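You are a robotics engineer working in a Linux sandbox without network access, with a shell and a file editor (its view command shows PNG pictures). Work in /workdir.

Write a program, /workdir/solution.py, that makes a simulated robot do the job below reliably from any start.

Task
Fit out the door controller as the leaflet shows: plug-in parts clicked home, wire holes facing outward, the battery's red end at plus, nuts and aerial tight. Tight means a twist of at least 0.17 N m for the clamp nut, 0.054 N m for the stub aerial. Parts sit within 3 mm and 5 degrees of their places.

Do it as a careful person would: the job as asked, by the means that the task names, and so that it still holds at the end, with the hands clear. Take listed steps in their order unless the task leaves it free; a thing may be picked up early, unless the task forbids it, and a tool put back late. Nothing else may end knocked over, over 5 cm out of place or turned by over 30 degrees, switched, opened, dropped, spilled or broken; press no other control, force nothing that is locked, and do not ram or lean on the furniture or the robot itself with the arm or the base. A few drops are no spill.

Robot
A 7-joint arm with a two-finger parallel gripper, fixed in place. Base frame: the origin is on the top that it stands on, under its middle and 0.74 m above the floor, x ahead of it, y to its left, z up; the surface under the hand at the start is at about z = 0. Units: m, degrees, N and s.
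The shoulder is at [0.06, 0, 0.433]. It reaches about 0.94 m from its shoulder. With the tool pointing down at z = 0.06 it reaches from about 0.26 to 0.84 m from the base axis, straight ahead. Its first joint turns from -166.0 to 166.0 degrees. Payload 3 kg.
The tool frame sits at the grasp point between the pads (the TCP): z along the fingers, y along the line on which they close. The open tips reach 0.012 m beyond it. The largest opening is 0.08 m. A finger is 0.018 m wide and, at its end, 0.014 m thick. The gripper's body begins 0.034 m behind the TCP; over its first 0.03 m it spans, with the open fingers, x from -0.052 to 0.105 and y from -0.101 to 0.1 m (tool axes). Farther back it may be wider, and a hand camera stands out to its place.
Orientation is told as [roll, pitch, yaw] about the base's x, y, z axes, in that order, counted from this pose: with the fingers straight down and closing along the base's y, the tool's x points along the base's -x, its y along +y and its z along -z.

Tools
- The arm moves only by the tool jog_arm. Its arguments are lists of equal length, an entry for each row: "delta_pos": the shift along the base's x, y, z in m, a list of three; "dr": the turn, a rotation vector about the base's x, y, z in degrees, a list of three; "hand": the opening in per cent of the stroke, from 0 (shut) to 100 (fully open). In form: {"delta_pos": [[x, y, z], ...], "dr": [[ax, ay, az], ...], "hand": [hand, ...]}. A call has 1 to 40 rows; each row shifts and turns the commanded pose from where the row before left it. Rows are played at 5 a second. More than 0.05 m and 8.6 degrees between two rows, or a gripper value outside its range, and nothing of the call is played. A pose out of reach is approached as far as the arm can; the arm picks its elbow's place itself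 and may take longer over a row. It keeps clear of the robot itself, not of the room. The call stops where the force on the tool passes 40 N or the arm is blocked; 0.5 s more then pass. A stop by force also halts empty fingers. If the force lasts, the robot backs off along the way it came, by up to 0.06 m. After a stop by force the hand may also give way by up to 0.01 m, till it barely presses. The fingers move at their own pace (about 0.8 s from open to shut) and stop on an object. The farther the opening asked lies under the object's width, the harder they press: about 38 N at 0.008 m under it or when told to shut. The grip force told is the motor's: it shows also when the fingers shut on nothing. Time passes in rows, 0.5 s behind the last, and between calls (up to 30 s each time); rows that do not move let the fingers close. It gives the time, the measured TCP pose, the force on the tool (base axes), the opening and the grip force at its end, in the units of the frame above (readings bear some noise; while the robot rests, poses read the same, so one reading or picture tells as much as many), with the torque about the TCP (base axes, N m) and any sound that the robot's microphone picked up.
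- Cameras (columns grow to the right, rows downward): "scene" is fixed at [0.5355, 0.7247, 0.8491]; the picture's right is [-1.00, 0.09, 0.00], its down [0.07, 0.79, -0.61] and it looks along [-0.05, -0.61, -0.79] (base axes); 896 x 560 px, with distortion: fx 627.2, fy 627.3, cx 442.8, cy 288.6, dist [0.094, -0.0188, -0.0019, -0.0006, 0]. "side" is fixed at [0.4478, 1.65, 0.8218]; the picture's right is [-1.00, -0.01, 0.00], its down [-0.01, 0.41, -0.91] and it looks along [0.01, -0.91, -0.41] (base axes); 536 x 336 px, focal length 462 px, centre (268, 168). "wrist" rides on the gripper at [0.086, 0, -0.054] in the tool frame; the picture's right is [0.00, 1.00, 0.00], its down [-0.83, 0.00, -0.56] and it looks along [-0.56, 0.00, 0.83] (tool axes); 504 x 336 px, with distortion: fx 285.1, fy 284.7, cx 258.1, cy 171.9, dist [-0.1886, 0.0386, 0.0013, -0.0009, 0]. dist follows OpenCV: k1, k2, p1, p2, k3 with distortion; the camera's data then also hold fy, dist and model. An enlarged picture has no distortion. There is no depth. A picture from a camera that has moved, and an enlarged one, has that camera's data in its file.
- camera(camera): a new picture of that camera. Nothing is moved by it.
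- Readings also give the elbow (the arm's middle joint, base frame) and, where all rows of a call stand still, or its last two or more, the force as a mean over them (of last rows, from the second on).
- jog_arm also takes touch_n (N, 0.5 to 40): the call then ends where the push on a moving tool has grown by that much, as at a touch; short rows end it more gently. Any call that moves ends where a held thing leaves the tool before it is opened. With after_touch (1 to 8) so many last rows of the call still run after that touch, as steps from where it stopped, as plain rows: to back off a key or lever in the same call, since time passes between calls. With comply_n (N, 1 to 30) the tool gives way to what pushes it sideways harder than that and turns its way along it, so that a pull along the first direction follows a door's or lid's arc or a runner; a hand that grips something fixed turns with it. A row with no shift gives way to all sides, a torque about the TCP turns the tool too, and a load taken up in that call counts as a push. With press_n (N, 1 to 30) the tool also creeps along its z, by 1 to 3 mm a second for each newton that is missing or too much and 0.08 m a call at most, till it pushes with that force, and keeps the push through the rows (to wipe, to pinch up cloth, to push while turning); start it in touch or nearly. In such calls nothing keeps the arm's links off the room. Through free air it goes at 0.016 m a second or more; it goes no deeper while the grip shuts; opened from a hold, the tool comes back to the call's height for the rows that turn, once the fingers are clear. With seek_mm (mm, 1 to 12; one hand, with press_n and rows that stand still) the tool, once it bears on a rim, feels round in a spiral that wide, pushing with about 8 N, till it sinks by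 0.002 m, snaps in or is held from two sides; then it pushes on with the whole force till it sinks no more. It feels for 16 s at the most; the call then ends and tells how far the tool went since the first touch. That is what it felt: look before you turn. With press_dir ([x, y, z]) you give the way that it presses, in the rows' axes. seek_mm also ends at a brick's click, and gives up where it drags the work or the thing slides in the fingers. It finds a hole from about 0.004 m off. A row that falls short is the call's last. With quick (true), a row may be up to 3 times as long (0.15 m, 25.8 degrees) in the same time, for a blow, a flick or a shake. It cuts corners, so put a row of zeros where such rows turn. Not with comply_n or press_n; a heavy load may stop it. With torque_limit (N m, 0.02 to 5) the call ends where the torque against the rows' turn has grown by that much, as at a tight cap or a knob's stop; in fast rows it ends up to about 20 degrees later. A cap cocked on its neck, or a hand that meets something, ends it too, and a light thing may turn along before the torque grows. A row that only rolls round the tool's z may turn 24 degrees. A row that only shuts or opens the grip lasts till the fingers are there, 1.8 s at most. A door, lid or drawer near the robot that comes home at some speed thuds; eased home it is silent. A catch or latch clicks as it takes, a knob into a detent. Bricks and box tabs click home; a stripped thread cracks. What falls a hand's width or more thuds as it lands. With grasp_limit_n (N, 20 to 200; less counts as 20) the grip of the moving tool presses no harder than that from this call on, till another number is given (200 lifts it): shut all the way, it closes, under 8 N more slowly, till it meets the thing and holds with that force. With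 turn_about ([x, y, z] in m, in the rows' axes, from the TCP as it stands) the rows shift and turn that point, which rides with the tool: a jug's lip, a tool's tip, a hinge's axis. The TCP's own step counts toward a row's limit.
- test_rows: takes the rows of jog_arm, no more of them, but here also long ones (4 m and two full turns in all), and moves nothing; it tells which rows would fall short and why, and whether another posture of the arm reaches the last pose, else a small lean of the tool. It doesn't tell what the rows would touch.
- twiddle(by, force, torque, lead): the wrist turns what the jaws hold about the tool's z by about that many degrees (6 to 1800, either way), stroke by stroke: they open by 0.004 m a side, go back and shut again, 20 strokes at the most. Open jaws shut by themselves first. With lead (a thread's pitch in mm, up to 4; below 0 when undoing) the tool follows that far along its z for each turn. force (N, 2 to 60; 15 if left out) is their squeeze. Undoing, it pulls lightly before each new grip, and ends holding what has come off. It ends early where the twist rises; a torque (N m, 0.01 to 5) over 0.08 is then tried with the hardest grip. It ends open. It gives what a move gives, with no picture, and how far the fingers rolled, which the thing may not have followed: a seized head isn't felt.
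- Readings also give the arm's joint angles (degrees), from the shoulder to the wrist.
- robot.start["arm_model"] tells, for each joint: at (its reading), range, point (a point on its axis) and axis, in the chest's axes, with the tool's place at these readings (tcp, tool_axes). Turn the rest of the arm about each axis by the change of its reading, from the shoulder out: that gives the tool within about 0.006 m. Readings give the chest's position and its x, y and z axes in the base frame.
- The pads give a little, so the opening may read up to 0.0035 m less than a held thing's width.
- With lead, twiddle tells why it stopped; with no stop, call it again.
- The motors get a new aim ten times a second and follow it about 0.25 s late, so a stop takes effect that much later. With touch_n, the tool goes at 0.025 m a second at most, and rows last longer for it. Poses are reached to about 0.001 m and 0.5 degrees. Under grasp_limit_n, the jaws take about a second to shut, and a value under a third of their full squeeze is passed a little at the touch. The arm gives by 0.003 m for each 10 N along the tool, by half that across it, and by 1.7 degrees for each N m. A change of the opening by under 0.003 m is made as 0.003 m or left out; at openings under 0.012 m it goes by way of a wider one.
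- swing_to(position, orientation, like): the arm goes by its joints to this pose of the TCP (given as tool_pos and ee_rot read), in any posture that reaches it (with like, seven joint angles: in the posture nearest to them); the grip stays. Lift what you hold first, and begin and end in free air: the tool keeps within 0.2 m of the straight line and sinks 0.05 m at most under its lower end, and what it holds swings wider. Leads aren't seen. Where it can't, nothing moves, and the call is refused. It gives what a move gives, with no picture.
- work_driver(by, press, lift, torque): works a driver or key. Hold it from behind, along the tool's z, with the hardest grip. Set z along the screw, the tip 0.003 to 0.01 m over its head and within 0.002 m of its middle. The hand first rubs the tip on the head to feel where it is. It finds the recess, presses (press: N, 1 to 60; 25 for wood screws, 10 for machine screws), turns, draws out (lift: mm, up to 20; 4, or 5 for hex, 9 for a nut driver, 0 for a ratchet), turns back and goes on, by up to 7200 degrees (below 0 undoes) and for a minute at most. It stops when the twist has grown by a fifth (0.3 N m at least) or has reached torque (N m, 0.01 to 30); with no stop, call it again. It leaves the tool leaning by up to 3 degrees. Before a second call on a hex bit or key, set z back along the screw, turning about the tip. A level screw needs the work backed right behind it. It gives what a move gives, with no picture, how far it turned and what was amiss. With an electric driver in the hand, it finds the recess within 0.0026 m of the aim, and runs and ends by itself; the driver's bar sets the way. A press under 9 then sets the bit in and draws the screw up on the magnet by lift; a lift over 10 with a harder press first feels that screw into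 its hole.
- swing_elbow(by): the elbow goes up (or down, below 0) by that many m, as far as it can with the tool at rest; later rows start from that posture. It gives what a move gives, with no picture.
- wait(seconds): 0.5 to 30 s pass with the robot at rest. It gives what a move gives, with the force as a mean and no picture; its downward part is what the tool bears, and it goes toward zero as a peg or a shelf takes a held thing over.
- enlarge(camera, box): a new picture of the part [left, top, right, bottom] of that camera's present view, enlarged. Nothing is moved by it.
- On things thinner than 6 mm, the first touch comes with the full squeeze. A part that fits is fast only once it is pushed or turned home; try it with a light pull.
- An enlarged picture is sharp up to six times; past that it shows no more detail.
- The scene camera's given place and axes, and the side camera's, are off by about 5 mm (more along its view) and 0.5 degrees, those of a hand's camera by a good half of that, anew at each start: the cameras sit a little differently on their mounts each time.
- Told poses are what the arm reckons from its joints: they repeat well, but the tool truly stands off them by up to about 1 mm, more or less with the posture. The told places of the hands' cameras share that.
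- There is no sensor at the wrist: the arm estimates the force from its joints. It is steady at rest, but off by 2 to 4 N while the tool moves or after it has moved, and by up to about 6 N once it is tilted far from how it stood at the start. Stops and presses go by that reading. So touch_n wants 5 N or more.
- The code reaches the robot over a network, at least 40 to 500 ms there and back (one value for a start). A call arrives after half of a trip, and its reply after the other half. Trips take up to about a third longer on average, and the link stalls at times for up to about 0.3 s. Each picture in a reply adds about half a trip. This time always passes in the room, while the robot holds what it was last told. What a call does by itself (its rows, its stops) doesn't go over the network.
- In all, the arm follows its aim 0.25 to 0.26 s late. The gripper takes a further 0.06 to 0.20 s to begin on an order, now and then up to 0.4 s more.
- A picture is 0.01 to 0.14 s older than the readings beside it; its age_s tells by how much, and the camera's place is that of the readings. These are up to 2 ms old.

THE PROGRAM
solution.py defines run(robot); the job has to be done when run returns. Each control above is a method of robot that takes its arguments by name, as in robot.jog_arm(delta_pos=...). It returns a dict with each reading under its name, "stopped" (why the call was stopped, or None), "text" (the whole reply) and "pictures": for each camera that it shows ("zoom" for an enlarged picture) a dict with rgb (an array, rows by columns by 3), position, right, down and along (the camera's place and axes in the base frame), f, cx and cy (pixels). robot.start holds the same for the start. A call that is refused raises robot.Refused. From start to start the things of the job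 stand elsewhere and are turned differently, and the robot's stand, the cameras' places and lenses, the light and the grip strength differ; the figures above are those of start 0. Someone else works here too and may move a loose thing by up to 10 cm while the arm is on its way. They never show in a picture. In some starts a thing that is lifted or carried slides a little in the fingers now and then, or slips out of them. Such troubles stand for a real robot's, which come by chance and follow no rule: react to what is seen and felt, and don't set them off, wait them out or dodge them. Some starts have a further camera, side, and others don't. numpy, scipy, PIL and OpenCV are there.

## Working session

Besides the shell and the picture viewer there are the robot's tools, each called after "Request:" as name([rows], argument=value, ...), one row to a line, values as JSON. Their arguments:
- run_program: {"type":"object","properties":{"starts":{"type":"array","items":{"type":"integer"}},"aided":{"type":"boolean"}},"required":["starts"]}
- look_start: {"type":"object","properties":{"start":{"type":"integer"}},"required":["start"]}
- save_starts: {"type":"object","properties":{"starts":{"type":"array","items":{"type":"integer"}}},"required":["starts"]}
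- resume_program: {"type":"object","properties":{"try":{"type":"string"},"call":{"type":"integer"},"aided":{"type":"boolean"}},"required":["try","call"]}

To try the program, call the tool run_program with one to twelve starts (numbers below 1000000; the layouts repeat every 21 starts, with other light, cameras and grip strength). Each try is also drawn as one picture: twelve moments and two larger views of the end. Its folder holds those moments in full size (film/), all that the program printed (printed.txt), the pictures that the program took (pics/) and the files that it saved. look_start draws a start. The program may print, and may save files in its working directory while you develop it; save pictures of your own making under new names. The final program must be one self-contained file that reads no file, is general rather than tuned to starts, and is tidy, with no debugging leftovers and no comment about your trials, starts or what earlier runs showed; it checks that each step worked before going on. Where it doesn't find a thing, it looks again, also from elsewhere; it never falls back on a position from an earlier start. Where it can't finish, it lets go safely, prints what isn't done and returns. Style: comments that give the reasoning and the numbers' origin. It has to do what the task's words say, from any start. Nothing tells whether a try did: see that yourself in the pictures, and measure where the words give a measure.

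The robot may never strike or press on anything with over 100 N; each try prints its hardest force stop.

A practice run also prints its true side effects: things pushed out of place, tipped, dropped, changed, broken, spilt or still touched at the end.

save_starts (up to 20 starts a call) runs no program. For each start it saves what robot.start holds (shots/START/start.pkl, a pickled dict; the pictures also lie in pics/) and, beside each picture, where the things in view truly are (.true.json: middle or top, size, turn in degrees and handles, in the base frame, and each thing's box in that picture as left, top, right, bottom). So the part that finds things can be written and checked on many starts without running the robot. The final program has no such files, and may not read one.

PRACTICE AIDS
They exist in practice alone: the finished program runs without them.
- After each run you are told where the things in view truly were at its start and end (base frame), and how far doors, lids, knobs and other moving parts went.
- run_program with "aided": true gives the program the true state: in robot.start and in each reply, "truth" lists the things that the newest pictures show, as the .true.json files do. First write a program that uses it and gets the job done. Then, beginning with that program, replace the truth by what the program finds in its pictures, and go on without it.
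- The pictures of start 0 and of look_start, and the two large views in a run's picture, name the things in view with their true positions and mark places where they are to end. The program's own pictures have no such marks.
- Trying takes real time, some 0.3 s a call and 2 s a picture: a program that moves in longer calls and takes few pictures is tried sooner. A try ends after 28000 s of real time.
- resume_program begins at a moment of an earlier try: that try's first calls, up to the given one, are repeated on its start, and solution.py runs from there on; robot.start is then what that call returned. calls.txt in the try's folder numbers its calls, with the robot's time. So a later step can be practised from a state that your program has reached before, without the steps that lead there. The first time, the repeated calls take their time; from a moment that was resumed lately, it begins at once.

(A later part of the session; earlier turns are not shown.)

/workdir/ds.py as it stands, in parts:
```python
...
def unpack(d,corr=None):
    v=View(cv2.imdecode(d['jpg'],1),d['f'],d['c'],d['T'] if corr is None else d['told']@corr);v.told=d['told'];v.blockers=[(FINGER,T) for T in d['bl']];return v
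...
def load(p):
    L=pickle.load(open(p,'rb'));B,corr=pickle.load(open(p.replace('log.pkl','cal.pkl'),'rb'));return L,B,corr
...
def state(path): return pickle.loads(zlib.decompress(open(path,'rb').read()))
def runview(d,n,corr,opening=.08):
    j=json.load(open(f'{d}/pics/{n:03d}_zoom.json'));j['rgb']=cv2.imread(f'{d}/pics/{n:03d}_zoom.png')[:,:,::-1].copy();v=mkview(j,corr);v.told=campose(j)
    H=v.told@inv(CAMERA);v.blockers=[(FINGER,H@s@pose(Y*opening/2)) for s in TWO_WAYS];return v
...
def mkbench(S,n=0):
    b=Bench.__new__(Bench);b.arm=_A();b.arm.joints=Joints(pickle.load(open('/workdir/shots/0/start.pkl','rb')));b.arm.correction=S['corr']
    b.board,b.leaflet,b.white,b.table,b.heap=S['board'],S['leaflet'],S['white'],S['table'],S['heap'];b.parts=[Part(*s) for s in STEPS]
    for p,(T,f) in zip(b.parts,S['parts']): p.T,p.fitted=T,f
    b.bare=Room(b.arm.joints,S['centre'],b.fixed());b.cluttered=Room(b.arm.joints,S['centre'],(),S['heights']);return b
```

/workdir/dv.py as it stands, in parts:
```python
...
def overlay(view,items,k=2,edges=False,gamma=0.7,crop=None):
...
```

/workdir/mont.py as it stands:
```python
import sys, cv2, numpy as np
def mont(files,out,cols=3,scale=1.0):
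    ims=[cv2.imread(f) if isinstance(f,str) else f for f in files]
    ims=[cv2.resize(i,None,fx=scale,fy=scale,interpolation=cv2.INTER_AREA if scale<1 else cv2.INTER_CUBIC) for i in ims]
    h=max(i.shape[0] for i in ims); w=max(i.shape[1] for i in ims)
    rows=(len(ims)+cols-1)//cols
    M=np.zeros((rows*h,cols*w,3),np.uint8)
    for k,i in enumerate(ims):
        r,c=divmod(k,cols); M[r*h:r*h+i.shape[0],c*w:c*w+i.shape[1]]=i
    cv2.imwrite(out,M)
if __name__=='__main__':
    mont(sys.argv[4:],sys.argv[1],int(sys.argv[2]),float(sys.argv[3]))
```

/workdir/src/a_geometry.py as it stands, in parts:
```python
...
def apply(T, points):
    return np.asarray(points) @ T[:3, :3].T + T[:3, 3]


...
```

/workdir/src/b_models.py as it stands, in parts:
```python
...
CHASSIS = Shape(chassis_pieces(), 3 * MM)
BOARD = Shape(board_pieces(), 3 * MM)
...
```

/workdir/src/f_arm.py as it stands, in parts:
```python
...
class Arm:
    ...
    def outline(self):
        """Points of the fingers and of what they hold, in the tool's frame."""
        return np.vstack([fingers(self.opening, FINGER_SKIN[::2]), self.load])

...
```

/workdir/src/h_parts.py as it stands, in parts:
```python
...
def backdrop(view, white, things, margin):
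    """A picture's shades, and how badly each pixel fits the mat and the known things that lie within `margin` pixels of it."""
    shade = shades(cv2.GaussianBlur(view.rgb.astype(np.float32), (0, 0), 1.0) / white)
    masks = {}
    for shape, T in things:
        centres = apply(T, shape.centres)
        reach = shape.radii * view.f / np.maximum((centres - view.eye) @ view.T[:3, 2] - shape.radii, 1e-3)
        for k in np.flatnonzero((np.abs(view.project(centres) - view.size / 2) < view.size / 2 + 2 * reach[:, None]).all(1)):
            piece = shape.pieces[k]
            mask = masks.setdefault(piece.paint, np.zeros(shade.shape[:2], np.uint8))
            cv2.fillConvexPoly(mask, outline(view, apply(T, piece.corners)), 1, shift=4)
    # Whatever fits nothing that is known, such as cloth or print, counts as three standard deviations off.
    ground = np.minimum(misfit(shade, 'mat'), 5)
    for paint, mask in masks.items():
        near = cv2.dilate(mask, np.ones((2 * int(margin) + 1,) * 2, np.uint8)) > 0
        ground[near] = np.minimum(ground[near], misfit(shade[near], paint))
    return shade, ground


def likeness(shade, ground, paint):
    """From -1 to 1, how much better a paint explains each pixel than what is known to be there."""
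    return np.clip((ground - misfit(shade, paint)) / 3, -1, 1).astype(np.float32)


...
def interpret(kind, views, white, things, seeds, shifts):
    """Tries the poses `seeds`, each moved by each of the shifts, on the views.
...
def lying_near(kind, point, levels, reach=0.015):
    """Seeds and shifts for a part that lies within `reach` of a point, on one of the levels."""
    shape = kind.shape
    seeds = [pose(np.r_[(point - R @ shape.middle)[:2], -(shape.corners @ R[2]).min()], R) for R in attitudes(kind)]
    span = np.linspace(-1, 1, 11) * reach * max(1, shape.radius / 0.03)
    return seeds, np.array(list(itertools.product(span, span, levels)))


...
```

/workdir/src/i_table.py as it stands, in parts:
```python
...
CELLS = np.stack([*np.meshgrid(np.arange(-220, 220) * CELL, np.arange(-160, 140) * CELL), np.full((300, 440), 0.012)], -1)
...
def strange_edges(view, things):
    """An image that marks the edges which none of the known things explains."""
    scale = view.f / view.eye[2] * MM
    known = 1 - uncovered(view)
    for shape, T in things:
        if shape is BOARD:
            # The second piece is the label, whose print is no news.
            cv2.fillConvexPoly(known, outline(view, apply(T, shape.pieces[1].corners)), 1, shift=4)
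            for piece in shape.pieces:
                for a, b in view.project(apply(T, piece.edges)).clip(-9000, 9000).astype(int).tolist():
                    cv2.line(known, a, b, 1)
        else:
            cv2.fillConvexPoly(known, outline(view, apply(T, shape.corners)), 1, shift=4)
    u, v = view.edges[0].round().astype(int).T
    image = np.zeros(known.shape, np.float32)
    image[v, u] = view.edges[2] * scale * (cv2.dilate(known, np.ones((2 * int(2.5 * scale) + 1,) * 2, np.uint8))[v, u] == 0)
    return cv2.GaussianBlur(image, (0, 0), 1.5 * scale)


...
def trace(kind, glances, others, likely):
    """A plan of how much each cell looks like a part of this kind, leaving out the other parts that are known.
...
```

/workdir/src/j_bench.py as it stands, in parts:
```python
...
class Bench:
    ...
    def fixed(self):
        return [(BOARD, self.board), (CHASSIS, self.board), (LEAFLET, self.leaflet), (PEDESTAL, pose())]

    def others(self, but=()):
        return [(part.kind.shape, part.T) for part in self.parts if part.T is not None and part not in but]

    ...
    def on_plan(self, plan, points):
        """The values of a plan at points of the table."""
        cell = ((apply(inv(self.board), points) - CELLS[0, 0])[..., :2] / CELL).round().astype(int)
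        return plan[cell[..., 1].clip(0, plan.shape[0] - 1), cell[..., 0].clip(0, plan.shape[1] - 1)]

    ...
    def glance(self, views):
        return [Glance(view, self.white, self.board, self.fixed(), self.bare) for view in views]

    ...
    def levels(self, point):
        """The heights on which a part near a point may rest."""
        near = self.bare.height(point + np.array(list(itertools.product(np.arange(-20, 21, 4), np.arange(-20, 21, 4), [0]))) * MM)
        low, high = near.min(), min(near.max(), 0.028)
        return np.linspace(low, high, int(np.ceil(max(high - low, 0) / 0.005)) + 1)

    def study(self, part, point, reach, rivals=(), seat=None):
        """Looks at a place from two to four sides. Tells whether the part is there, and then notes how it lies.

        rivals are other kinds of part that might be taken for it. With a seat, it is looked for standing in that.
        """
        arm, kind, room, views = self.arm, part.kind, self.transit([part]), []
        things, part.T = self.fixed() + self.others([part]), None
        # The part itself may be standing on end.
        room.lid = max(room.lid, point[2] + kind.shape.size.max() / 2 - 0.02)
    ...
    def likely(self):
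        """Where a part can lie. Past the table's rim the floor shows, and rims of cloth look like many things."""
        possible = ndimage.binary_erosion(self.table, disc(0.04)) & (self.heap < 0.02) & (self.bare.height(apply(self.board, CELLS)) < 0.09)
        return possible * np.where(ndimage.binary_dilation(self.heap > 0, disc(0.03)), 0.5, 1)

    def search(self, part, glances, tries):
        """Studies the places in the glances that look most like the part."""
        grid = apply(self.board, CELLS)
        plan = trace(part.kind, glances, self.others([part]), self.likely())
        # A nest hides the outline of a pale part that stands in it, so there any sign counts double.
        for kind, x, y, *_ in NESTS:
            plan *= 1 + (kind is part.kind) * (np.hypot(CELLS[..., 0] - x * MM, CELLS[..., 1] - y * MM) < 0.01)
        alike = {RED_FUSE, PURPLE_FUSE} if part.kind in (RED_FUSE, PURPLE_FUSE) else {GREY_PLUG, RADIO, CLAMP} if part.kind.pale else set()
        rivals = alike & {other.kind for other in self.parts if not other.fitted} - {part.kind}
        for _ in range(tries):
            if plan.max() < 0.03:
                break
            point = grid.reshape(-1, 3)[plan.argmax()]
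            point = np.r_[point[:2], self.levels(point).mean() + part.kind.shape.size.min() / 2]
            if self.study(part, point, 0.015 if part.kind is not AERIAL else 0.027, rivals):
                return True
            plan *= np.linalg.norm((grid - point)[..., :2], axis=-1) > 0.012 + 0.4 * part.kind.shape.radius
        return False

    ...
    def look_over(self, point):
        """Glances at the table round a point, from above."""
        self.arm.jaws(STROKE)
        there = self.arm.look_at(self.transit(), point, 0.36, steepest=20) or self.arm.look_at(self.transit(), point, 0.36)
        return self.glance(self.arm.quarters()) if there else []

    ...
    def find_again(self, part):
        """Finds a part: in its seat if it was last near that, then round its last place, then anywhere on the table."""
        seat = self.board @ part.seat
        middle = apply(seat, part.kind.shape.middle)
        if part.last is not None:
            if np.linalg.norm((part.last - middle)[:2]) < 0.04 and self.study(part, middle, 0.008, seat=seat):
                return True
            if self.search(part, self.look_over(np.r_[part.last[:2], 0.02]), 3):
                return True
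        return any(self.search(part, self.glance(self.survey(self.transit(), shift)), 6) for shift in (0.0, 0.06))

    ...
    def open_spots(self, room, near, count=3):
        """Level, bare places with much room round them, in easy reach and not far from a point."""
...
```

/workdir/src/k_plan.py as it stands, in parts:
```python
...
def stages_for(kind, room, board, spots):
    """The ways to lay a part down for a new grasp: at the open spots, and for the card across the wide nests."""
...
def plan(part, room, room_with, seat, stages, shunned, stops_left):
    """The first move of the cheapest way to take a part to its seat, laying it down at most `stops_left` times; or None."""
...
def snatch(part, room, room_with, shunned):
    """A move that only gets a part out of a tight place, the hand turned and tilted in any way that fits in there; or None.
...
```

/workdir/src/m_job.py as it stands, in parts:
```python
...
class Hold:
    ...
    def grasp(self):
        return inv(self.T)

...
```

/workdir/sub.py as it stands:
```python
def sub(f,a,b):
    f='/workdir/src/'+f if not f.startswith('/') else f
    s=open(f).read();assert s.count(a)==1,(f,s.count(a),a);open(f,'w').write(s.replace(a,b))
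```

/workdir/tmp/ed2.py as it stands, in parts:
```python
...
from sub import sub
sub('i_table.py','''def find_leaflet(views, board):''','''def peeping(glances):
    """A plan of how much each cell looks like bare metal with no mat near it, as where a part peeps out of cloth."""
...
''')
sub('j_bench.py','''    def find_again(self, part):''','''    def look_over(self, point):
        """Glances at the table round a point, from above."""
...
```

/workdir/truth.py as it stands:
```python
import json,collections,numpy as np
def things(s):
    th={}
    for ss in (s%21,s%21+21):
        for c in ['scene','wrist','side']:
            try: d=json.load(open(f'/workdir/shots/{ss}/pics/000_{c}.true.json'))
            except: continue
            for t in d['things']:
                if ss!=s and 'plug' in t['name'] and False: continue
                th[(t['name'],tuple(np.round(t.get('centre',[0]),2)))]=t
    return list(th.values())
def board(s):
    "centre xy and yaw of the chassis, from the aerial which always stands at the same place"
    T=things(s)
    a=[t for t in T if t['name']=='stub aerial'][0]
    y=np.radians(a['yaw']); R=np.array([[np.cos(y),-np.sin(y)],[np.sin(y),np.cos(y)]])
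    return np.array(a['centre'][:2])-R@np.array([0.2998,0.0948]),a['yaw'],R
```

```bash
cd /workdir && ls runs/024_start38/pics | head -5; ls runs/024_start38/pics | wc -l; sed -n 300,326p runs/024_start38/calls.txt | cut -c1-150; cat t54.py t48.py; cat dv.py | head -40; cat ds.py
```

```text
000_scene.json
000_scene.png
000_side.json
000_side.png
000_wrist.json
1020
300 476.0 s enlarge
301 479.0 s jog_arm
302 480.7 s swing_to
303 482.2 s swing_to
304 483.8 s swing_to
305 485.8 s swing_to
306 486.6 s jog_arm
307 488.3 s jog_arm
308 490.5 s jog_arm
309 492.1 s swing_to
310 492.2 s enlarge
311 495.4 s swing_to
312 495.6 s enlarge
313 497.5 s swing_to
314 497.6 s enlarge
315 499.9 s jog_arm
316 501.9 s swing_to
317 502.0 s enlarge
318 502.2 s enlarge
319 502.4 s enlarge
320 502.6 s enlarge
321 505.3 s swing_to
322 505.4 s enlarge
323 507.7 s swing_to
324 507.8 s enlarge
325 513.2 s swing_to
326 514.2 s swing_to
from ds import *
import time,sys
np.set_printoptions(precision=3,suppress=True,linewidth=200)
def rebench(path):
    S=state(path);b=mkbench(S)
    b.heap=CELL*cv2.distanceTransform((b.heap>0).astype(np.uint8),cv2.DIST_L2,5)
    heap=b.on_plan(heaped(b.heap)*ndimage.binary_dilation(b.table,disc(0.06)),b.bare.spots(2))
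    b.cluttered.heights[:]=np.maximum(b.bare.heights,np.kron(heap/Room.UNIT,np.ones((2,2))))
    return b
lean=lambda H:round(np.degrees(np.arccos(min(-H[2,2],1)))*np.sign(H[2,0]+1e-9))
if __name__=='__main__':
    b=mkbench(state('runs/018_start36/stock.pkz')) if len(sys.argv)>1 else rebench('runs/014_start15/stock.pkz');print(len(HAND_SKIN))
    cv2.imwrite('v/m1.png',cv2.resize(cv2.applyColorMap((b.room().heights/1500*255).clip(0,255).astype(np.uint8),cv2.COLORMAP_JET),(700,700)))
    p=[p for p in b.parts if p.kind is RELAY and p.middle[1]<-.5][0]
    room,rw,seat=b.room([p]),b.room(),b.board@p.seat
    for f in (lambda:plan(p,room,rw,seat,stages_for(p.kind,room,b.board,b.open_spots(room,seat[:3,3])),[],3),lambda:snatch(p,room,rw,[])):
        t=time.time();m=f();print(m and (m.width,m.opening,m.grasp[:3,3]*1e3,lean(m.hand),m.hand[2,1],m.seats),time.time()-t)
        if m:
            h=max(.03,0.024-b.transit().gap(m.hand[None],np.vstack([HAND_SKIN,fingers(m.opening,FINGER_SKIN)]),15)[0]);print(h,b.room().approach(m.hand,h,None))
            print(Rotation.from_matrix(m.hand[:3,:3]@DOWN).as_euler('xyz',degrees=True),m.hand[:3,3],room.reach(m.hand[None]),[round(rw.gap(m.hand[None],HAND_SKIN,k)[0],4) for k in range(1,12)])
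from ds import *
import sys
d,P=sys.argv[1],np.array(eval(sys.argv[2]));R=float(sys.argv[3])
S=state(d+'/stock.pkz');c=[]
for f in sorted(glob.glob(d+'/pics/*_zoom.json')):
    j=json.load(open(f));T=campose(j)@S['corr'];p=apply(inv(T),P)
    if p[2]<.02: continue
    uv=p[:2]/p[2]*j['f']+[j['cx'],j['cy']]
    if 15<uv[0]<490 and 15<uv[1]<317: c.append((j['f']/p[2],f,uv,unit(T[:3,3]-P)))
c.sort(key=lambda x:-x[0]);ims=[];used=[]
for s,f,uv,ray in c:
    if any(ray@u>.985 for u in used): continue
    used.append(ray);im=cv2.imread(f.replace('.json','.png'));k=160/(R*s);M=np.array([[k,0,160-k*uv[0]],[0,k,160-k*uv[1]]])
    im=cv2.warpAffine(im,M,(320,320),flags=cv2.INTER_CUBIC);cv2.putText(im,f"{f.split('/')[-1][:4]} {ray.round(1)} {s/1e3:.1f}",(3,14),0,.45,(255,255,255),1);cv2.circle(im,(160,160),2,(255,0,255),-1);ims.append(im)
    if len(ims)==8: break
ims+=[ims[0]*0]*(8-len(ims));cv2.imwrite('v/m1.png',np.vstack([np.hstack(ims[:4]),np.hstack(ims[4:])]))
"dev helpers: load the sources, views from logs, overlays"
import glob,pickle,os,time
for _f in sorted(glob.glob('/workdir/src/*.py')): exec(compile(open(_f).read(),_f,'exec'))
from mont import mont
def campose(pic):
    U,_,V=np.linalg.svd(np.array([pic['right'],pic['down'],pic['along']]).T); return pose(pic['position'],U@V)
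def mkview(pic,corr=np.eye(4),off=0.5):
    return View(pic['rgb'],pic['f'],[pic['cx']-off,pic['cy']-off],campose(pic)@corr)
def overlay(view,items,k=2,edges=False,gamma=0.7,crop=None):
    im=(255*(view.rgb/255.)**gamma).astype(np.uint8)[:,:,::-1]
    im=cv2.resize(im,None,fx=k,fy=k,interpolation=cv2.INTER_CUBIC)
    f=lambda p:tuple(np.round(((p+0.5)*k-0.5)*16).astype(int).tolist())
    if edges:
        for p,w in zip(view.edges[0],view.edges[2]): cv2.circle(im,f(p),0,(0,int(255*w),255),-1,shift=4)
    for it in items:
        sh,T=it[:2]; i=sh.visible(T,view,it[2] if len(it)>2 else ())
        a=view.project(apply(T,sh.points[i]-sh.strokes[i]*.3));b=view.project(apply(T,sh.points[i]+sh.strokes[i]*.3))
        for p,q in zip(a,b): cv2.line(im,f(p),f(q),(255,0,255) if len(it)<4 else it[3],1,cv2.LINE_AA,4)
    if crop is not None:
        c=(view.project(crop[0])*k).astype(int); r=int(crop[1]*view.scale(crop[0])*k)
        im=im[max(0,c[1]-r):c[1]+r,max(0,c[0]-r):c[0]+r]
    return im
def explained(shape,T,view,sigma=0.15,blockers=()):
    i=shape.visible(T,view,blockers)
    if len(i)<4: return 0
    found,off,J,l=match(shape,T,view,i,sigma*MM)
    return (np.minimum(found,1.2*l)*np.exp(-0.5*(off/(sigma*MM))**2)).sum()/MM
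def skewm(d): return np.array([[0,-d[2],d[1]],[d[2],0,-d[0]],[-d[1],d[0],0]])
def joint(items,corr,sigmas,zprior=None):
    "items: [shape,T,views(with .T0)] ; returns corr"
    for sg in sigmas:
        n=len(items);A=np.zeros((6+6*n,)*2);b=np.zeros(6+6*n)
        A[:6,:6]+=np.diag(1/np.array([.003]*3+[.006]*3)**2); b[:6]-=A[:6,:6]@difference(corr,np.eye(4))
        for k,it in enumerate(items):
            sh,T,V=it[:3]
            for v in V:
                v.T=v.T0@corr
                I,p=evidence(sh,T,v,sh.visible(T,v),sg)
                R=v.T0[:3,:3];G=np.zeros((6,6+6*n));G[:3,:3]=-R;G[:3,3:6]=skewm(T[:3,3]-v.eye)@R;G[3:,3:6]=-R;G[:,6+6*k:12+6*k]=np.eye(6)
                A+=G.T@I@G;b+=G.T@p
from dv import *
from truth import board as tboard, things as tthings
def unpack(d,corr=None):
    v=View(cv2.imdecode(d['jpg'],1),d['f'],d['c'],d['T'] if corr is None else d['told']@corr);v.told=d['told'];v.blockers=[(FINGER,T) for T in d['bl']];return v
def logs(): return sorted(glob.glob('/workdir/runs/01[0-2]_start*/log.pkl'),key=lambda p:int(p.split('start')[1].split('/')[0]))
def num(p): return int(p.split('start')[1].split('/')[0])
KINDS={'red plug-in fuse':RED_FUSE,'purple plug-in fuse':PURPLE_FUSE,'grey terminal plug':GREY_PLUG,'blue terminal plug':BLUE_PLUG,'green terminal plug':GREEN_PLUG,'orange terminal plug':ORANGE_PLUG,'lock relay':RELAY,'radio module':RADIO,'speech card':CARD,'standby battery':BATTERY,'battery clamp':CLAMP,'clamp nut':NUT,'stub aerial':AERIAL}
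def load(p):
    L=pickle.load(open(p,'rb'));B,corr=pickle.load(open(p.replace('log.pkl','cal.pkl'),'rb'));return L,B,corr
def sq(im,n=160): return cv2.resize(im,(n,n),interpolation=cv2.INTER_AREA) if im.size else np.zeros((n,n,3),np.uint8)
import json,zlib
def state(path): return pickle.loads(zlib.decompress(open(path,'rb').read()))
def runview(d,n,corr,opening=.08):
    j=json.load(open(f'{d}/pics/{n:03d}_zoom.json'));j['rgb']=cv2.imread(f'{d}/pics/{n:03d}_zoom.png')[:,:,::-1].copy();v=mkview(j,corr);v.told=campose(j)
    H=v.told@inv(CAMERA);v.blockers=[(FINGER,H@s@pose(Y*opening/2)) for s in TWO_WAYS];return v
def runviews(d,a,b,corr): return [runview(d,n,corr) for n in range(a,b+1) if os.path.exists(f'{d}/pics/{n:03d}_zoom.json')]
class _A: pass
def mkbench(S,n=0):
    b=Bench.__new__(Bench);b.arm=_A();b.arm.joints=Joints(pickle.load(open('/workdir/shots/0/start.pkl','rb')));b.arm.correction=S['corr']
    b.board,b.leaflet,b.white,b.table,b.heap=S['board'],S['leaflet'],S['white'],S['table'],S['heap'];b.parts=[Part(*s) for s in STEPS]
    for p,(T,f) in zip(b.parts,S['parts']): p.T,p.fitted=T,f
    b.bare=Room(b.arm.joints,S['centre'],b.fixed());b.cluttered=Room(b.arm.joints,S['centre'],(),S['heights']);return b
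```

```bash
cd /workdir && cat src/c_vision.py; sed -n 1,197p src/a_geometry.py | grep -n "def \|class " 
```

```text
# ---------------------------------------------------------------- pictures and fitting shapes to them

class View:
    """An undistorted picture and the camera's pose (x right, y down, z along)."""

    def __init__(self, rgb, f, centre, T):
        self.rgb, self.f, self.centre, self.T = rgb, f, np.asarray(centre, float), T
        self.size = np.array(rgb.shape[1::-1])
        self.told, self.blockers, self._edges = T, [], None

    @property
    def eye(self):
        return self.T[:3, 3]

    def project(self, points):
        c = (np.asarray(points) - self.eye) @ self.T[:3, :3]
        return c[..., :2] / np.maximum(c[..., 2:], 1e-3) * self.f + self.centre

    def shows(self, points, border=2):
        uv = self.project(points)
        return ((uv >= border) & (uv <= self.size - 1 - border)).all(-1)

    def scale(self, point):
        """Pixels per metre at a point."""
        return self.f / max((point - self.eye) @ self.T[:3, 2], 0.02)

    def rays(self, uv):
        xy = (np.asarray(uv, float) - self.centre) / self.f
        return np.concatenate([xy, np.ones_like(xy[..., :1])], -1) @ self.T[:3, :3].T

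    def on_level(self, uv, z):
        ray = self.rays(uv)
        return self.eye + ray * (z - self.eye[2]) / ray[..., 2:]

    @property
    def edges(self):
        """Edge points to a fraction of a pixel: place, unit normal and a weight from 0 to 1."""
        if self._edges is None:
            smooth = cv2.GaussianBlur(self.rgb.astype(np.float32), (0, 0), 1.0)
            gx, gy = cv2.Sobel(smooth, -1, 1, 0, scale=0.125), cv2.Sobel(smooth, -1, 0, 1, scale=0.125)
            xx, yy, xy = (gx * gx).mean(2), (gy * gy).mean(2), (gx * gy).mean(2)
            strength = np.sqrt((xx + yy + np.hypot(xx - yy, 2 * xy)) / 2)
            # Grain sets the floor; soft shadows on bright ground stay under the part that grows with brightness.
            floor = 2.0 * np.percentile(strength[::3, ::3], 35) + 0.35 + 0.006 * smooth.mean(2)
            v, u = np.nonzero(strength[2:-2, 2:-2] > floor[2:-2, 2:-2])
            v, u = v + 2, u + 2
            angle = 0.5 * np.arctan2(2 * xy[v, u], xx[v, u] - yy[v, u])
            n = np.c_[np.cos(angle), np.sin(angle)]
            here = strength[v, u]
            ahead, behind, far_ahead, far_behind = (
                ndimage.map_coordinates(strength, [v + s * n[:, 1], u + s * n[:, 0]], order=1) for s in (1, -1, 3, -3))
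            # A shadow's slope is wide, an edge's narrow; and sharpening leaves faint echoes beside a strong edge.
            rise = here - np.minimum(far_ahead, far_behind)
            strongest = cv2.dilate(strength, np.ones((7, 7), np.uint8))[v, u]
            peak = (here > ahead) & (here >= behind) & (rise > 0.8 * floor[v, u]) & (here > 0.22 * strongest)
            offset = 0.5 * (ahead - behind) / np.maximum(2 * here - ahead - behind, 1e-6)
            place = np.c_[u, v] + offset[:, None] * n
            weight = 1 - 0.7 * floor[v, u] / np.maximum(rise, 1e-6)
            self._edges = place[peak], n[peak], weight[peak]
        return self._edges


def match(shape, T, view, index, sigma):
    """Shares the picture's edge points out among the strokes `index`, within about sigma (m).

    Gives per stroke the edge length found and its mean offset (both in m), and the
    derivative of that offset by a nudge of T.
    """
    points, strokes = apply(T, shape.points[index]), shape.strokes[index] @ T[:3, :3].T
    uv = view.project(points)
    span = view.project(points + strokes / 2) - view.project(points - strokes / 2)
    length, along = np.linalg.norm(span, axis=1), unit(span)
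    normal = along[:, ::-1] * [-1, 1]
    scale = view.scale(points.mean(0))
    s = max(sigma * scale, 0.6)
    place, n, weight = view.edges
    near = np.flatnonzero(((place > uv.min(0) - 3 * s - 9) & (place < uv.max(0) + 3 * s + 9)).all(1))
    every = int(np.clip(s / 1.5, 1, 5))
    near = near[::every]
    place, n, weight = place[near], n[near], weight[near] * every
    # The direction is searched together with the place, as a doubled angle since an edge has no sense.
    reach = length.max() / 2 + 3 * s

    def key(p, m):
        return np.c_[p, 0.9 * reach * (m[:, 0] ** 2 - m[:, 1] ** 2), 1.8 * reach * m[:, 0] * m[:, 1]]

    _, j = cKDTree(key(uv, normal)).query(key(place, n), k=5, distance_upper_bound=1.2 * reach)
    i, slot = np.nonzero(j < len(uv))
    j = j[i, slot]
    d = place[i] - uv[j]
    across, beyond = (d * normal[j]).sum(1), np.maximum(np.abs((d * along[j]).sum(1)) - length[j] / 2, 0)
    skew = (n[i] * along[j]).sum(1) / (0.12 + 0.1 * min(sigma / MM, 1.5))
    fit = np.exp(-0.5 * ((across / s) ** 2 + (beyond / (0.5 * s)) ** 2 + skew ** 2))
    share = weight[i] * fit / (np.bincount(i, fit, len(place))[i] + 0.2)
    found = np.bincount(j, share, len(uv))
    offset = np.bincount(j, share * across, len(uv)) / np.maximum(found, 1e-9)
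    c = (points - view.eye) @ view.T[:3, :3]
    pull = np.c_[normal, -(normal * c[:, :2]).sum(1) / c[:, 2]] * (view.f / scale / c[:, 2:]) @ view.T[:3, :3].T
    return found / scale, offset / scale, np.c_[pull, np.cross(points - T[:3, 3], pull)], length / scale


def evidence(shape, T, view, index, sigma):
    """The normal equations that one view gives for a nudge of T (sigma in mm)."""
    if len(index) < 4:
        return np.zeros((6, 6)), np.zeros(6)
    found, offset, J, length = match(shape, T, view, index, sigma * MM)
    # Each 4 mm of edge counts as one measurement that is good to sigma.
    weighted = J.T * np.minimum(found, 1.5 * length) / (4 * MM) / (sigma * MM) ** 2
    return weighted @ J, weighted @ offset


def belief(shift, tilt, yaw):
    """The information matrix of a pose known to `shift` mm, `tilt` degrees out of level and `yaw` degrees."""
    return np.diag(np.r_[np.full(3, shift * MM), np.radians([tilt, tilt, yaw])] ** -2.0)


def refine(shape, T, views, sigmas, prior=None, blockers=()):
    """Moves the shape onto the edges in the views, from coarse to fine (sigmas in mm).

    prior is (pose, information matrix). Gives the pose and the information that the views hold on it.
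    """
    info, seen_at, sight = np.zeros((6, 6)), None, None
    lever = np.repeat([1, shape.radius], 3)
    for sigma in sigmas:
        if seen_at is None or np.abs(difference(T, seen_at) * lever).max() > 1.2 * MM:
            sight, seen_at = [shape.visible(T, view, blockers) for view in views], T
        sums = [evidence(shape, T, view, index, sigma) for view, index in zip(views, sight)]
        info, pull = sum(s[0] for s in sums), sum(s[1] for s in sums)
        A = info + np.diag(lever / (4 * sigma * MM)) ** 2
        if prior is not None:
            A, pull = A + prior[1], pull + prior[1] @ difference(prior[0], T)
        T = nudged(T, np.linalg.solve(A, pull))
    return T, info
18:def turn(axis, degrees):
22:def pose(p=(0, 0, 0), R=None):
30:def inv(T):
34:def apply(T, points):
38:def place(T, points):
43:def shifted(T, d):
49:def nudged(T, step):
54:def difference(A, B):
59:def apart(A, B):
65:def unit(v):
81:class Piece:
84:    def __init__(self, corners, paint):
97:    def depth(self, points):
101:    def rim(self, spacing):
113:def box(x, y, size_x, size_y, z0, z1, paint, bevel=0.0):
119:def lathe(x, y, profile, paint, sides=20):
126:class Shape:
129:    def __init__(self, pieces, stroke=2.0 * MM):
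150:    def skin(self):
162:    def hides(self, points, eye):
177:    def unhidden(self, points, i, T, view, blockers):
184:    def visible(self, T, view, blockers=()):
190:def pocket(x, y, inner_x, inner_y, wall, z0, z1, lead, paint):
```

```bash
cd /workdir && cat > t68.py <<'E'
from ds import *
import sys
np.set_printoptions(precision=3,suppress=True,linewidth=200)
def picno(d):
    m={};k=0
    for l in open(d+'/calls.txt'):
        w=l.split()
        if len(w)>3 and w[3]=='enlarge': k+=1;m[int(w[0])]=k
    return m
if __name__=='__main__':
    d='runs/024_start38';m=picno(d);b=mkbench(state(d+'/state01.pkz'));part=b.parts[2];part.T=None
    views=[runview(d,m[c],b.arm.correction) for c in range(317,321)]
    gl=b.glance(views);plan_=trace(part.kind,gl,b.others([part]),b.likely());grid=apply(b.board,CELLS)
    print(plan_.max(),grid.reshape(-1,3)[plan_.argmax()],b.on_plan(plan_,np.array([.386,-.244,0])))
    im=cv2.applyColorMap((plan_*800).clip(0,255).astype(np.uint8),cv2.COLORMAP_JET)[::-1]
    top=np.hstack([v.rgb[:,:,::-1] for v in views[:2]]);bot=np.hstack([v.rgb[:,:,::-1] for v in views[2:]])
    im=cv2.resize(im,(1008,687));cv2.imwrite('v/m1.png',cv2.resize(np.vstack([top,bot,im]),None,fx=.8,fy=.8))
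    p=pickle.load(open(d+'/d073_study_grey_plug.pkl','rb'));V=[unpack(v) for v in p['views']];things=b.fixed()+b.others([part])
    seat=apply(b.board@part.seat,part.kind.shape.middle)
    for reach in (.015,.025):
        t=time.time();r=interpret(part.kind,V,b.white,things,*lying_near(part.kind,seat,b.levels(seat),reach));print(apply(r[0],part.kind.shape.middle),r[0][2,:3],r[1:],time.time()-t,b.levels(seat))
    cv2.imwrite('v/m2.png',np.hstack([overlay(v,[(part.kind.shape,r[0])],1) for v in V]))
E
OMP_NUM_THREADS=1 python3 t68.py
```

```text
Traceback (most recent call last):
  File "/workdir/t68.py", line 12, in <module>
    views=[runview(d,m[c],b.arm.correction) for c in range(317,321)]
           ~~~~~~~^^^^^^^^^^^^^^^^^^^^^^^^^
  File "/workdir/ds.py", line 14, in runview
    j=json.load(open(f'{d}/pics/{n:03d}_zoom.json'));j['rgb']=cv2.imread(f'{d}/pics/{n:03d}_zoom.png')[:,:,::-1].copy();v=mkview(j,corr);v.told=campose(j)
                ~~~~^^^^^^^^^^^^^^^^^^^^^^^^^^^^^^^
FileNotFoundError: [Errno 2] No such file or directory: 'runs/024_start38/pics/136_zoom.json'
```

View /workdir/v/m1.png

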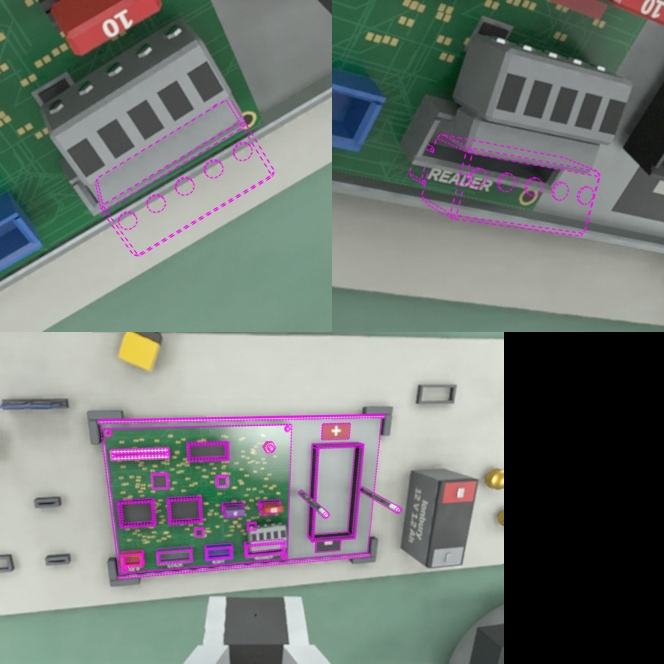

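```bash
cd /workdir && ls runs/024_start38/pics | grep png | sed -n 130,150p | tr '\n' ' '; sed -i 's/runview(d,m\[c\],/runview(d,c,/' t68.py; OMP_NUM_THREADS=1 python3 t68.py
```

```text
1187_zoom.png 1188_zoom.png 1189_zoom.png 1191_zoom.png 1192_zoom.png 1193_zoom.png 1194_zoom.png 1196_zoom.png 1197_zoom.png 1198_zoom.png 1199_zoom.png 1201_zoom.png 1202_zoom.png 1203_zoom.png 1204_zoom.png 1206_zoom.png 1207_zoom.png 1208_zoom.png 1209_zoom.png 120_zoom.png 1212_zoom.png Traceback (most recent call last):
  File "/workdir/t68.py", line 12, in <module>
    views=[runview(d,c,b.arm.correction) for c in range(317,321)]
           ~~~~~~~^^^^^^^^^^^^^^^^^^^^^^
  File "/workdir/ds.py", line 14, in runview
    j=json.load(open(f'{d}/pics/{n:03d}_zoom.json'));j['rgb']=cv2.imread(f'{d}/pics/{n:03d}_zoom.png')[:,:,::-1].copy();v=mkview(j,corr);v.told=campose(j)
                ~~~~^^^^^^^^^^^^^^^^^^^^^^^^^^^^^^^
FileNotFoundError: [Errno 2] No such file or directory: 'runs/024_start38/pics/317_zoom.json'
```

```bash
cd /workdir && ls runs/024_start38/pics | grep png | sort -n | awk -F_ '$1>295 && $1<345' | tr '\n' ' '; echo; ls runs/024_start38/pics | grep png | sort -n | head -40 | tr '\n' ' '; head -30 runs/024_start38/calls.txt | tr '\n' '|'; cat runs/024_start38/pics/120_zoom.json
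```

```text
301_zoom.png 304_zoom.png 306_zoom.png 314_zoom.png 326_zoom.png 328_zoom.png 333_zoom.png 336_zoom.png 338_zoom.png 
000_scene.png 000_side.png 000_wrist.png 003_zoom.png 006_zoom.png 010_zoom.png 014_zoom.png 015_zoom.png 017_zoom.png 018_zoom.png 020_zoom.png 021_zoom.png 023_zoom.png 024_zoom.png 025_zoom.png 026_zoom.png 029_zoom.png 030_zoom.png 031_zoom.png 032_zoom.png 034_zoom.png 035_zoom.png 036_zoom.png 037_zoom.png 041_zoom.png 042_zoom.png 043_zoom.png 044_zoom.png 047_zoom.png 048_zoom.png 049_zoom.png 050_zoom.png 052_zoom.png 053_zoom.png 054_zoom.png 055_zoom.png 058_zoom.png 059_zoom.png 060_zoom.png 062_zoom.png 1 1.2 s jog_arm|2 2.8 s swing_to|3 2.9 s enlarge|4 5.4 s swing_to|5 5.5 s enlarge|6 8.3 s swing_to|7 11.0 s swing_to|8 11.1 s enlarge|9 14.9 s swing_to|10 16.7 s swing_to|11 16.8 s enlarge|12 17.1 s enlarge|13 21.5 s swing_to|14 21.6 s enlarge|15 21.8 s enlarge|16 22.0 s enlarge|17 22.2 s enlarge|18 24.7 s swing_to|19 24.9 s enlarge|20 25.1 s enlarge|21 25.2 s enlarge|22 25.4 s enlarge|23 27.5 s swing_to|24 27.6 s enlarge|25 27.8 s enlarge|26 28.0 s enlarge|27 28.2 s enlarge|28 31.1 s swing_to|29 31.2 s enlarge|30 31.4 s enlarge|{"position": [0.5651, -0.3875, 0.2215], "right": [0.8511, -0.4934, -0.1793], "down": [-0.4339, -0.8533, 0.289], "along": [-0.2956, -0.1681, -0.9404], "f": 821.6, "cx": 242.6, "cy": 162.7, "age_s": 0.019}
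```

```bash
cd /workdir && cat > t68.py <<'E'
from ds import *
import sys
np.set_printoptions(precision=3,suppress=True,linewidth=200)
d='runs/024_start38';b=mkbench(state(d+'/state01.pkz'));part=b.parts[2];part.T=None
p=pickle.load(open(d+'/d073_study_grey_plug.pkl','rb'));V=[unpack(v) for v in p['views']];things=b.fixed()+b.others([part])
seat=apply(b.board@part.seat,part.kind.shape.middle)
for reach in (.015,.025):
    t=time.time();r=interpret(part.kind,V,b.white,things,*lying_near(part.kind,seat,b.levels(seat),reach));print(apply(r[0],part.kind.shape.middle),r[0][2,:3],r[1:],time.time()-t,b.levels(seat))
part.T=r[0]
room,rw,seat=b.room([part]),b.room(),b.board@part.seat
for f in (lambda:plan(part,room,rw,seat,stages_for(part.kind,room,b.board,b.open_spots(room,seat[:3,3])),[],3),lambda:snatch(part,room,rw,[])):
    t=time.time();m=f();print(m and (m.width,m.opening,m.grasp[:3,3]*1e3,m.hand[2,:3],m.seats),time.time()-t)
part.T=None
p=pickle.load(open(d+'/d071_settled.pkl','rb'));V=[unpack(v) for v in p['views']]
gl=b.glance(V);plan_=trace(part.kind,gl,b.others([part]),b.likely());grid=apply(b.board,CELLS)
print(plan_.max(),grid.reshape(-1,3)[plan_.argmax()],b.on_plan(plan_,np.array([.386,-.244,0])))
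g=gl[0];found=np.zeros(CELLS.shape[:2]);found[g.cells]=np.maximum(likeness(g.shade,g.ground,'grey'),0)
im=np.hstack([cv2.applyColorMap((x).clip(0,255).astype(np.uint8),cv2.COLORMAP_JET)[::-1][70:210,140:300] for x in (plan_*1500,found*255)])
cv2.imwrite('v/m1.png',cv2.resize(im,None,fx=3,fy=3,interpolation=0))
E
OMP_NUM_THREADS=1 python3 t68.py; sed -n 70,80p src/a_geometry.py
```

```text
[ 0.387 -0.245  0.03 ] [-0.005 -0.969 -0.248] (np.float32(360.00717), np.float32(226.89877), array([ 0.765, -0.049])) 3.052677869796753 [0.012 0.016 0.02  0.023 0.027]
[ 0.387 -0.245  0.03 ] [-0.004 -0.969 -0.248] (np.float32(360.07275), np.float32(226.65878), array([ 0.765, -0.05 ])) 3.0382654666900635 [0.012 0.016 0.02  0.023 0.027]
(np.float64(0.0375), np.float64(0.0455), array([ 0.   , -9.755, 15.624]), array([ 0.011, -0.004, -1.   ]), False) 3.7494852542877197
(np.float64(0.038), np.float64(0.054), array([ 0.087, -6.419, 17.034]), array([ 0.,  0., -1.]), False) 4.641098260879517
0.06478704999190393 [ 0.383 -0.198  0.012] 0.0008347821068812981

# Each paint's red, green and blue as the camera shows them from above, relative to the kit board's.
COLOURS = {'board': (1, 1, 1), 'mat': (0.53, 0.71, 0.63), 'pcb': (0.3, 0.55, 0.36), 'dark': (0.42, 0.43, 0.47),
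           'black': (0.29, 0.29, 0.3), 'steel': (0.82, 0.85, 0.88), 'tin': (1.08, 1.1, 1.17), 'white': (1.2, 1.2, 1.23),
           'grey': (0.76, 0.78, 0.84), 'red': (0.97, 0.33, 0.35), 'purple': (0.57, 0.4, 0.8), 'blue': (0.37, 0.56, 1.05),
           'navy': (0.28, 0.36, 0.65), 'green': (0.42, 0.88, 0.54), 'orange': (1.19, 0.63, 0.34), 'yellow': (1.2, 1.0, 0.3),
           'brass': (0.93, 0.73, 0.25)}
PAINTS = list(COLOURS)
CORNERS = np.array(list(itertools.product((-1.0, 1.0), repeat=3)))
```

View /workdir/v/m1.png

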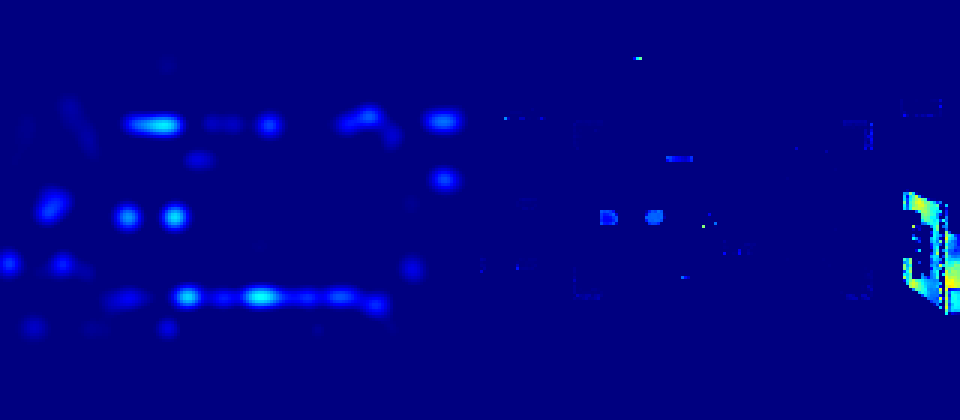

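```bash
cd /workdir && python3 - <<'E'
from sub import sub
sub('h_parts.py','''            piece = shape.pieces[k]
            mask = masks.setdefault(piece.paint, np.zeros(shade.shape[:2], np.uint8))
            cv2.fillConvexPoly(mask, outline(view, apply(T, piece.corners)), 1, shift=4)
''','''            piece = shape.pieces[k]
            rim = outline(view, apply(T, piece.corners))
            # The circuit board hides the pale plate and kit board under it.
            for mask in masks.values() if piece.paint == 'pcb' else ():
                cv2.fillConvexPoly(mask, rim, 0, shift=4)
            cv2.fillConvexPoly(masks.setdefault(piece.paint, np.zeros(shade.shape[:2], np.uint8)), rim, 1, shift=4)
''')
sub('i_table.py','''        if shape is BOARD:
            # The second piece is the label, whose print is no news.''','''        if shape in (BOARD, CHASSIS):
            # The second piece is the label or the circuit board, whose print is no news.''')
sub('j_bench.py','''            if self.search(part, self.look_over(np.r_[part.last[:2], 0.02]), 3):
                return True
''','''            point = self.resting(part, part.last)
            if self.search(part, self.look_over(point), 3) or self.study(part, point, 0.025):
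                return True
''')
sub('j_bench.py','''            point = grid.reshape(-1, 3)[plan.argmax()]
            point = np.r_[point[:2], self.levels(point).mean() + part.kind.shape.size.min() / 2]
''','''            point = self.resting(part, grid.reshape(-1, 3)[plan.argmax()])
''')
sub('j_bench.py','''    def study(self, part''','''    def resting(self, part, point):
        """About where a part's middle is if it lies under or over a point."""
        return np.r_[point[:2], self.levels(point).mean() + part.kind.shape.size.min() / 2]

    def study(self, part''')
E
OMP_NUM_THREADS=1 python3 t68.py; for b in 016 018 024; do for d in runs/${b}_start*; do grep -h "FITTED stub" $d/out.txt | tail -1 | awk -v d=$d '{print d,$2,$(NF-2),$NF}'; done; done | tr '\n' ';'
```

```text
[ 0.387 -0.245  0.03 ] [-0.005 -0.969 -0.248] (np.float32(488.82928), np.float32(244.02692), array([0.765, 0.155])) 2.9613053798675537 [0.012 0.016 0.02  0.023 0.027]
[ 0.387 -0.245  0.03 ] [-0.004 -0.969 -0.248] (np.float32(488.9143), np.float32(243.99521), array([0.765, 0.155])) 2.5468485355377197 [0.012 0.016 0.02  0.023 0.027]
(np.float64(0.0375), np.float64(0.0455), array([ 0.   , -9.755, 15.624]), array([ 0.011, -0.004, -1.   ]), False) 4.178765773773193
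(np.float64(0.038), np.float64(0.054), array([ 0.087, -6.419, 17.034]), array([ 0.,  0., -1.]), False) 6.505891799926758
0.38114814914831535 [ 0.392 -0.348  0.012] 0.2763339985877532
runs/016_start21 1240 260 3298;runs/016_start24 1961 274 5345;runs/016_start25 1914 279 5374;runs/016_start27 2083 248 5629;runs/016_start28 2201 354 5484;runs/016_start30 2348 339 6317;runs/016_start31 2413 337 6095;runs/016_start35 1785 261 5018;runs/016_start41 1950 262 5412;runs/018_start22 1944 288 4930;runs/018_start23 2009 256 4992;runs/018_start26 2029 315 5176;runs/018_start32 1913 299 4834;runs/018_start33 2149 305 5430;runs/018_start34 2536 358 6053;runs/018_start36 2544 508 5935;runs/018_start40 1855 261 4967;runs/018_start49 1740 268 4543;runs/024_start136 2496 364 7736;runs/024_start29 2282 301 6036;runs/024_start37 1748 288 4956;runs/024_start38 2137 382 6334;runs/024_start39 2148 341 6468;runs/024_start44 2015 346 5483;runs/024_start54 2017 309 5928;runs/024_start57 2058 339 5522;runs/024_start63 1925 326 5554;runs/024_start70 2006 290 5538;
```

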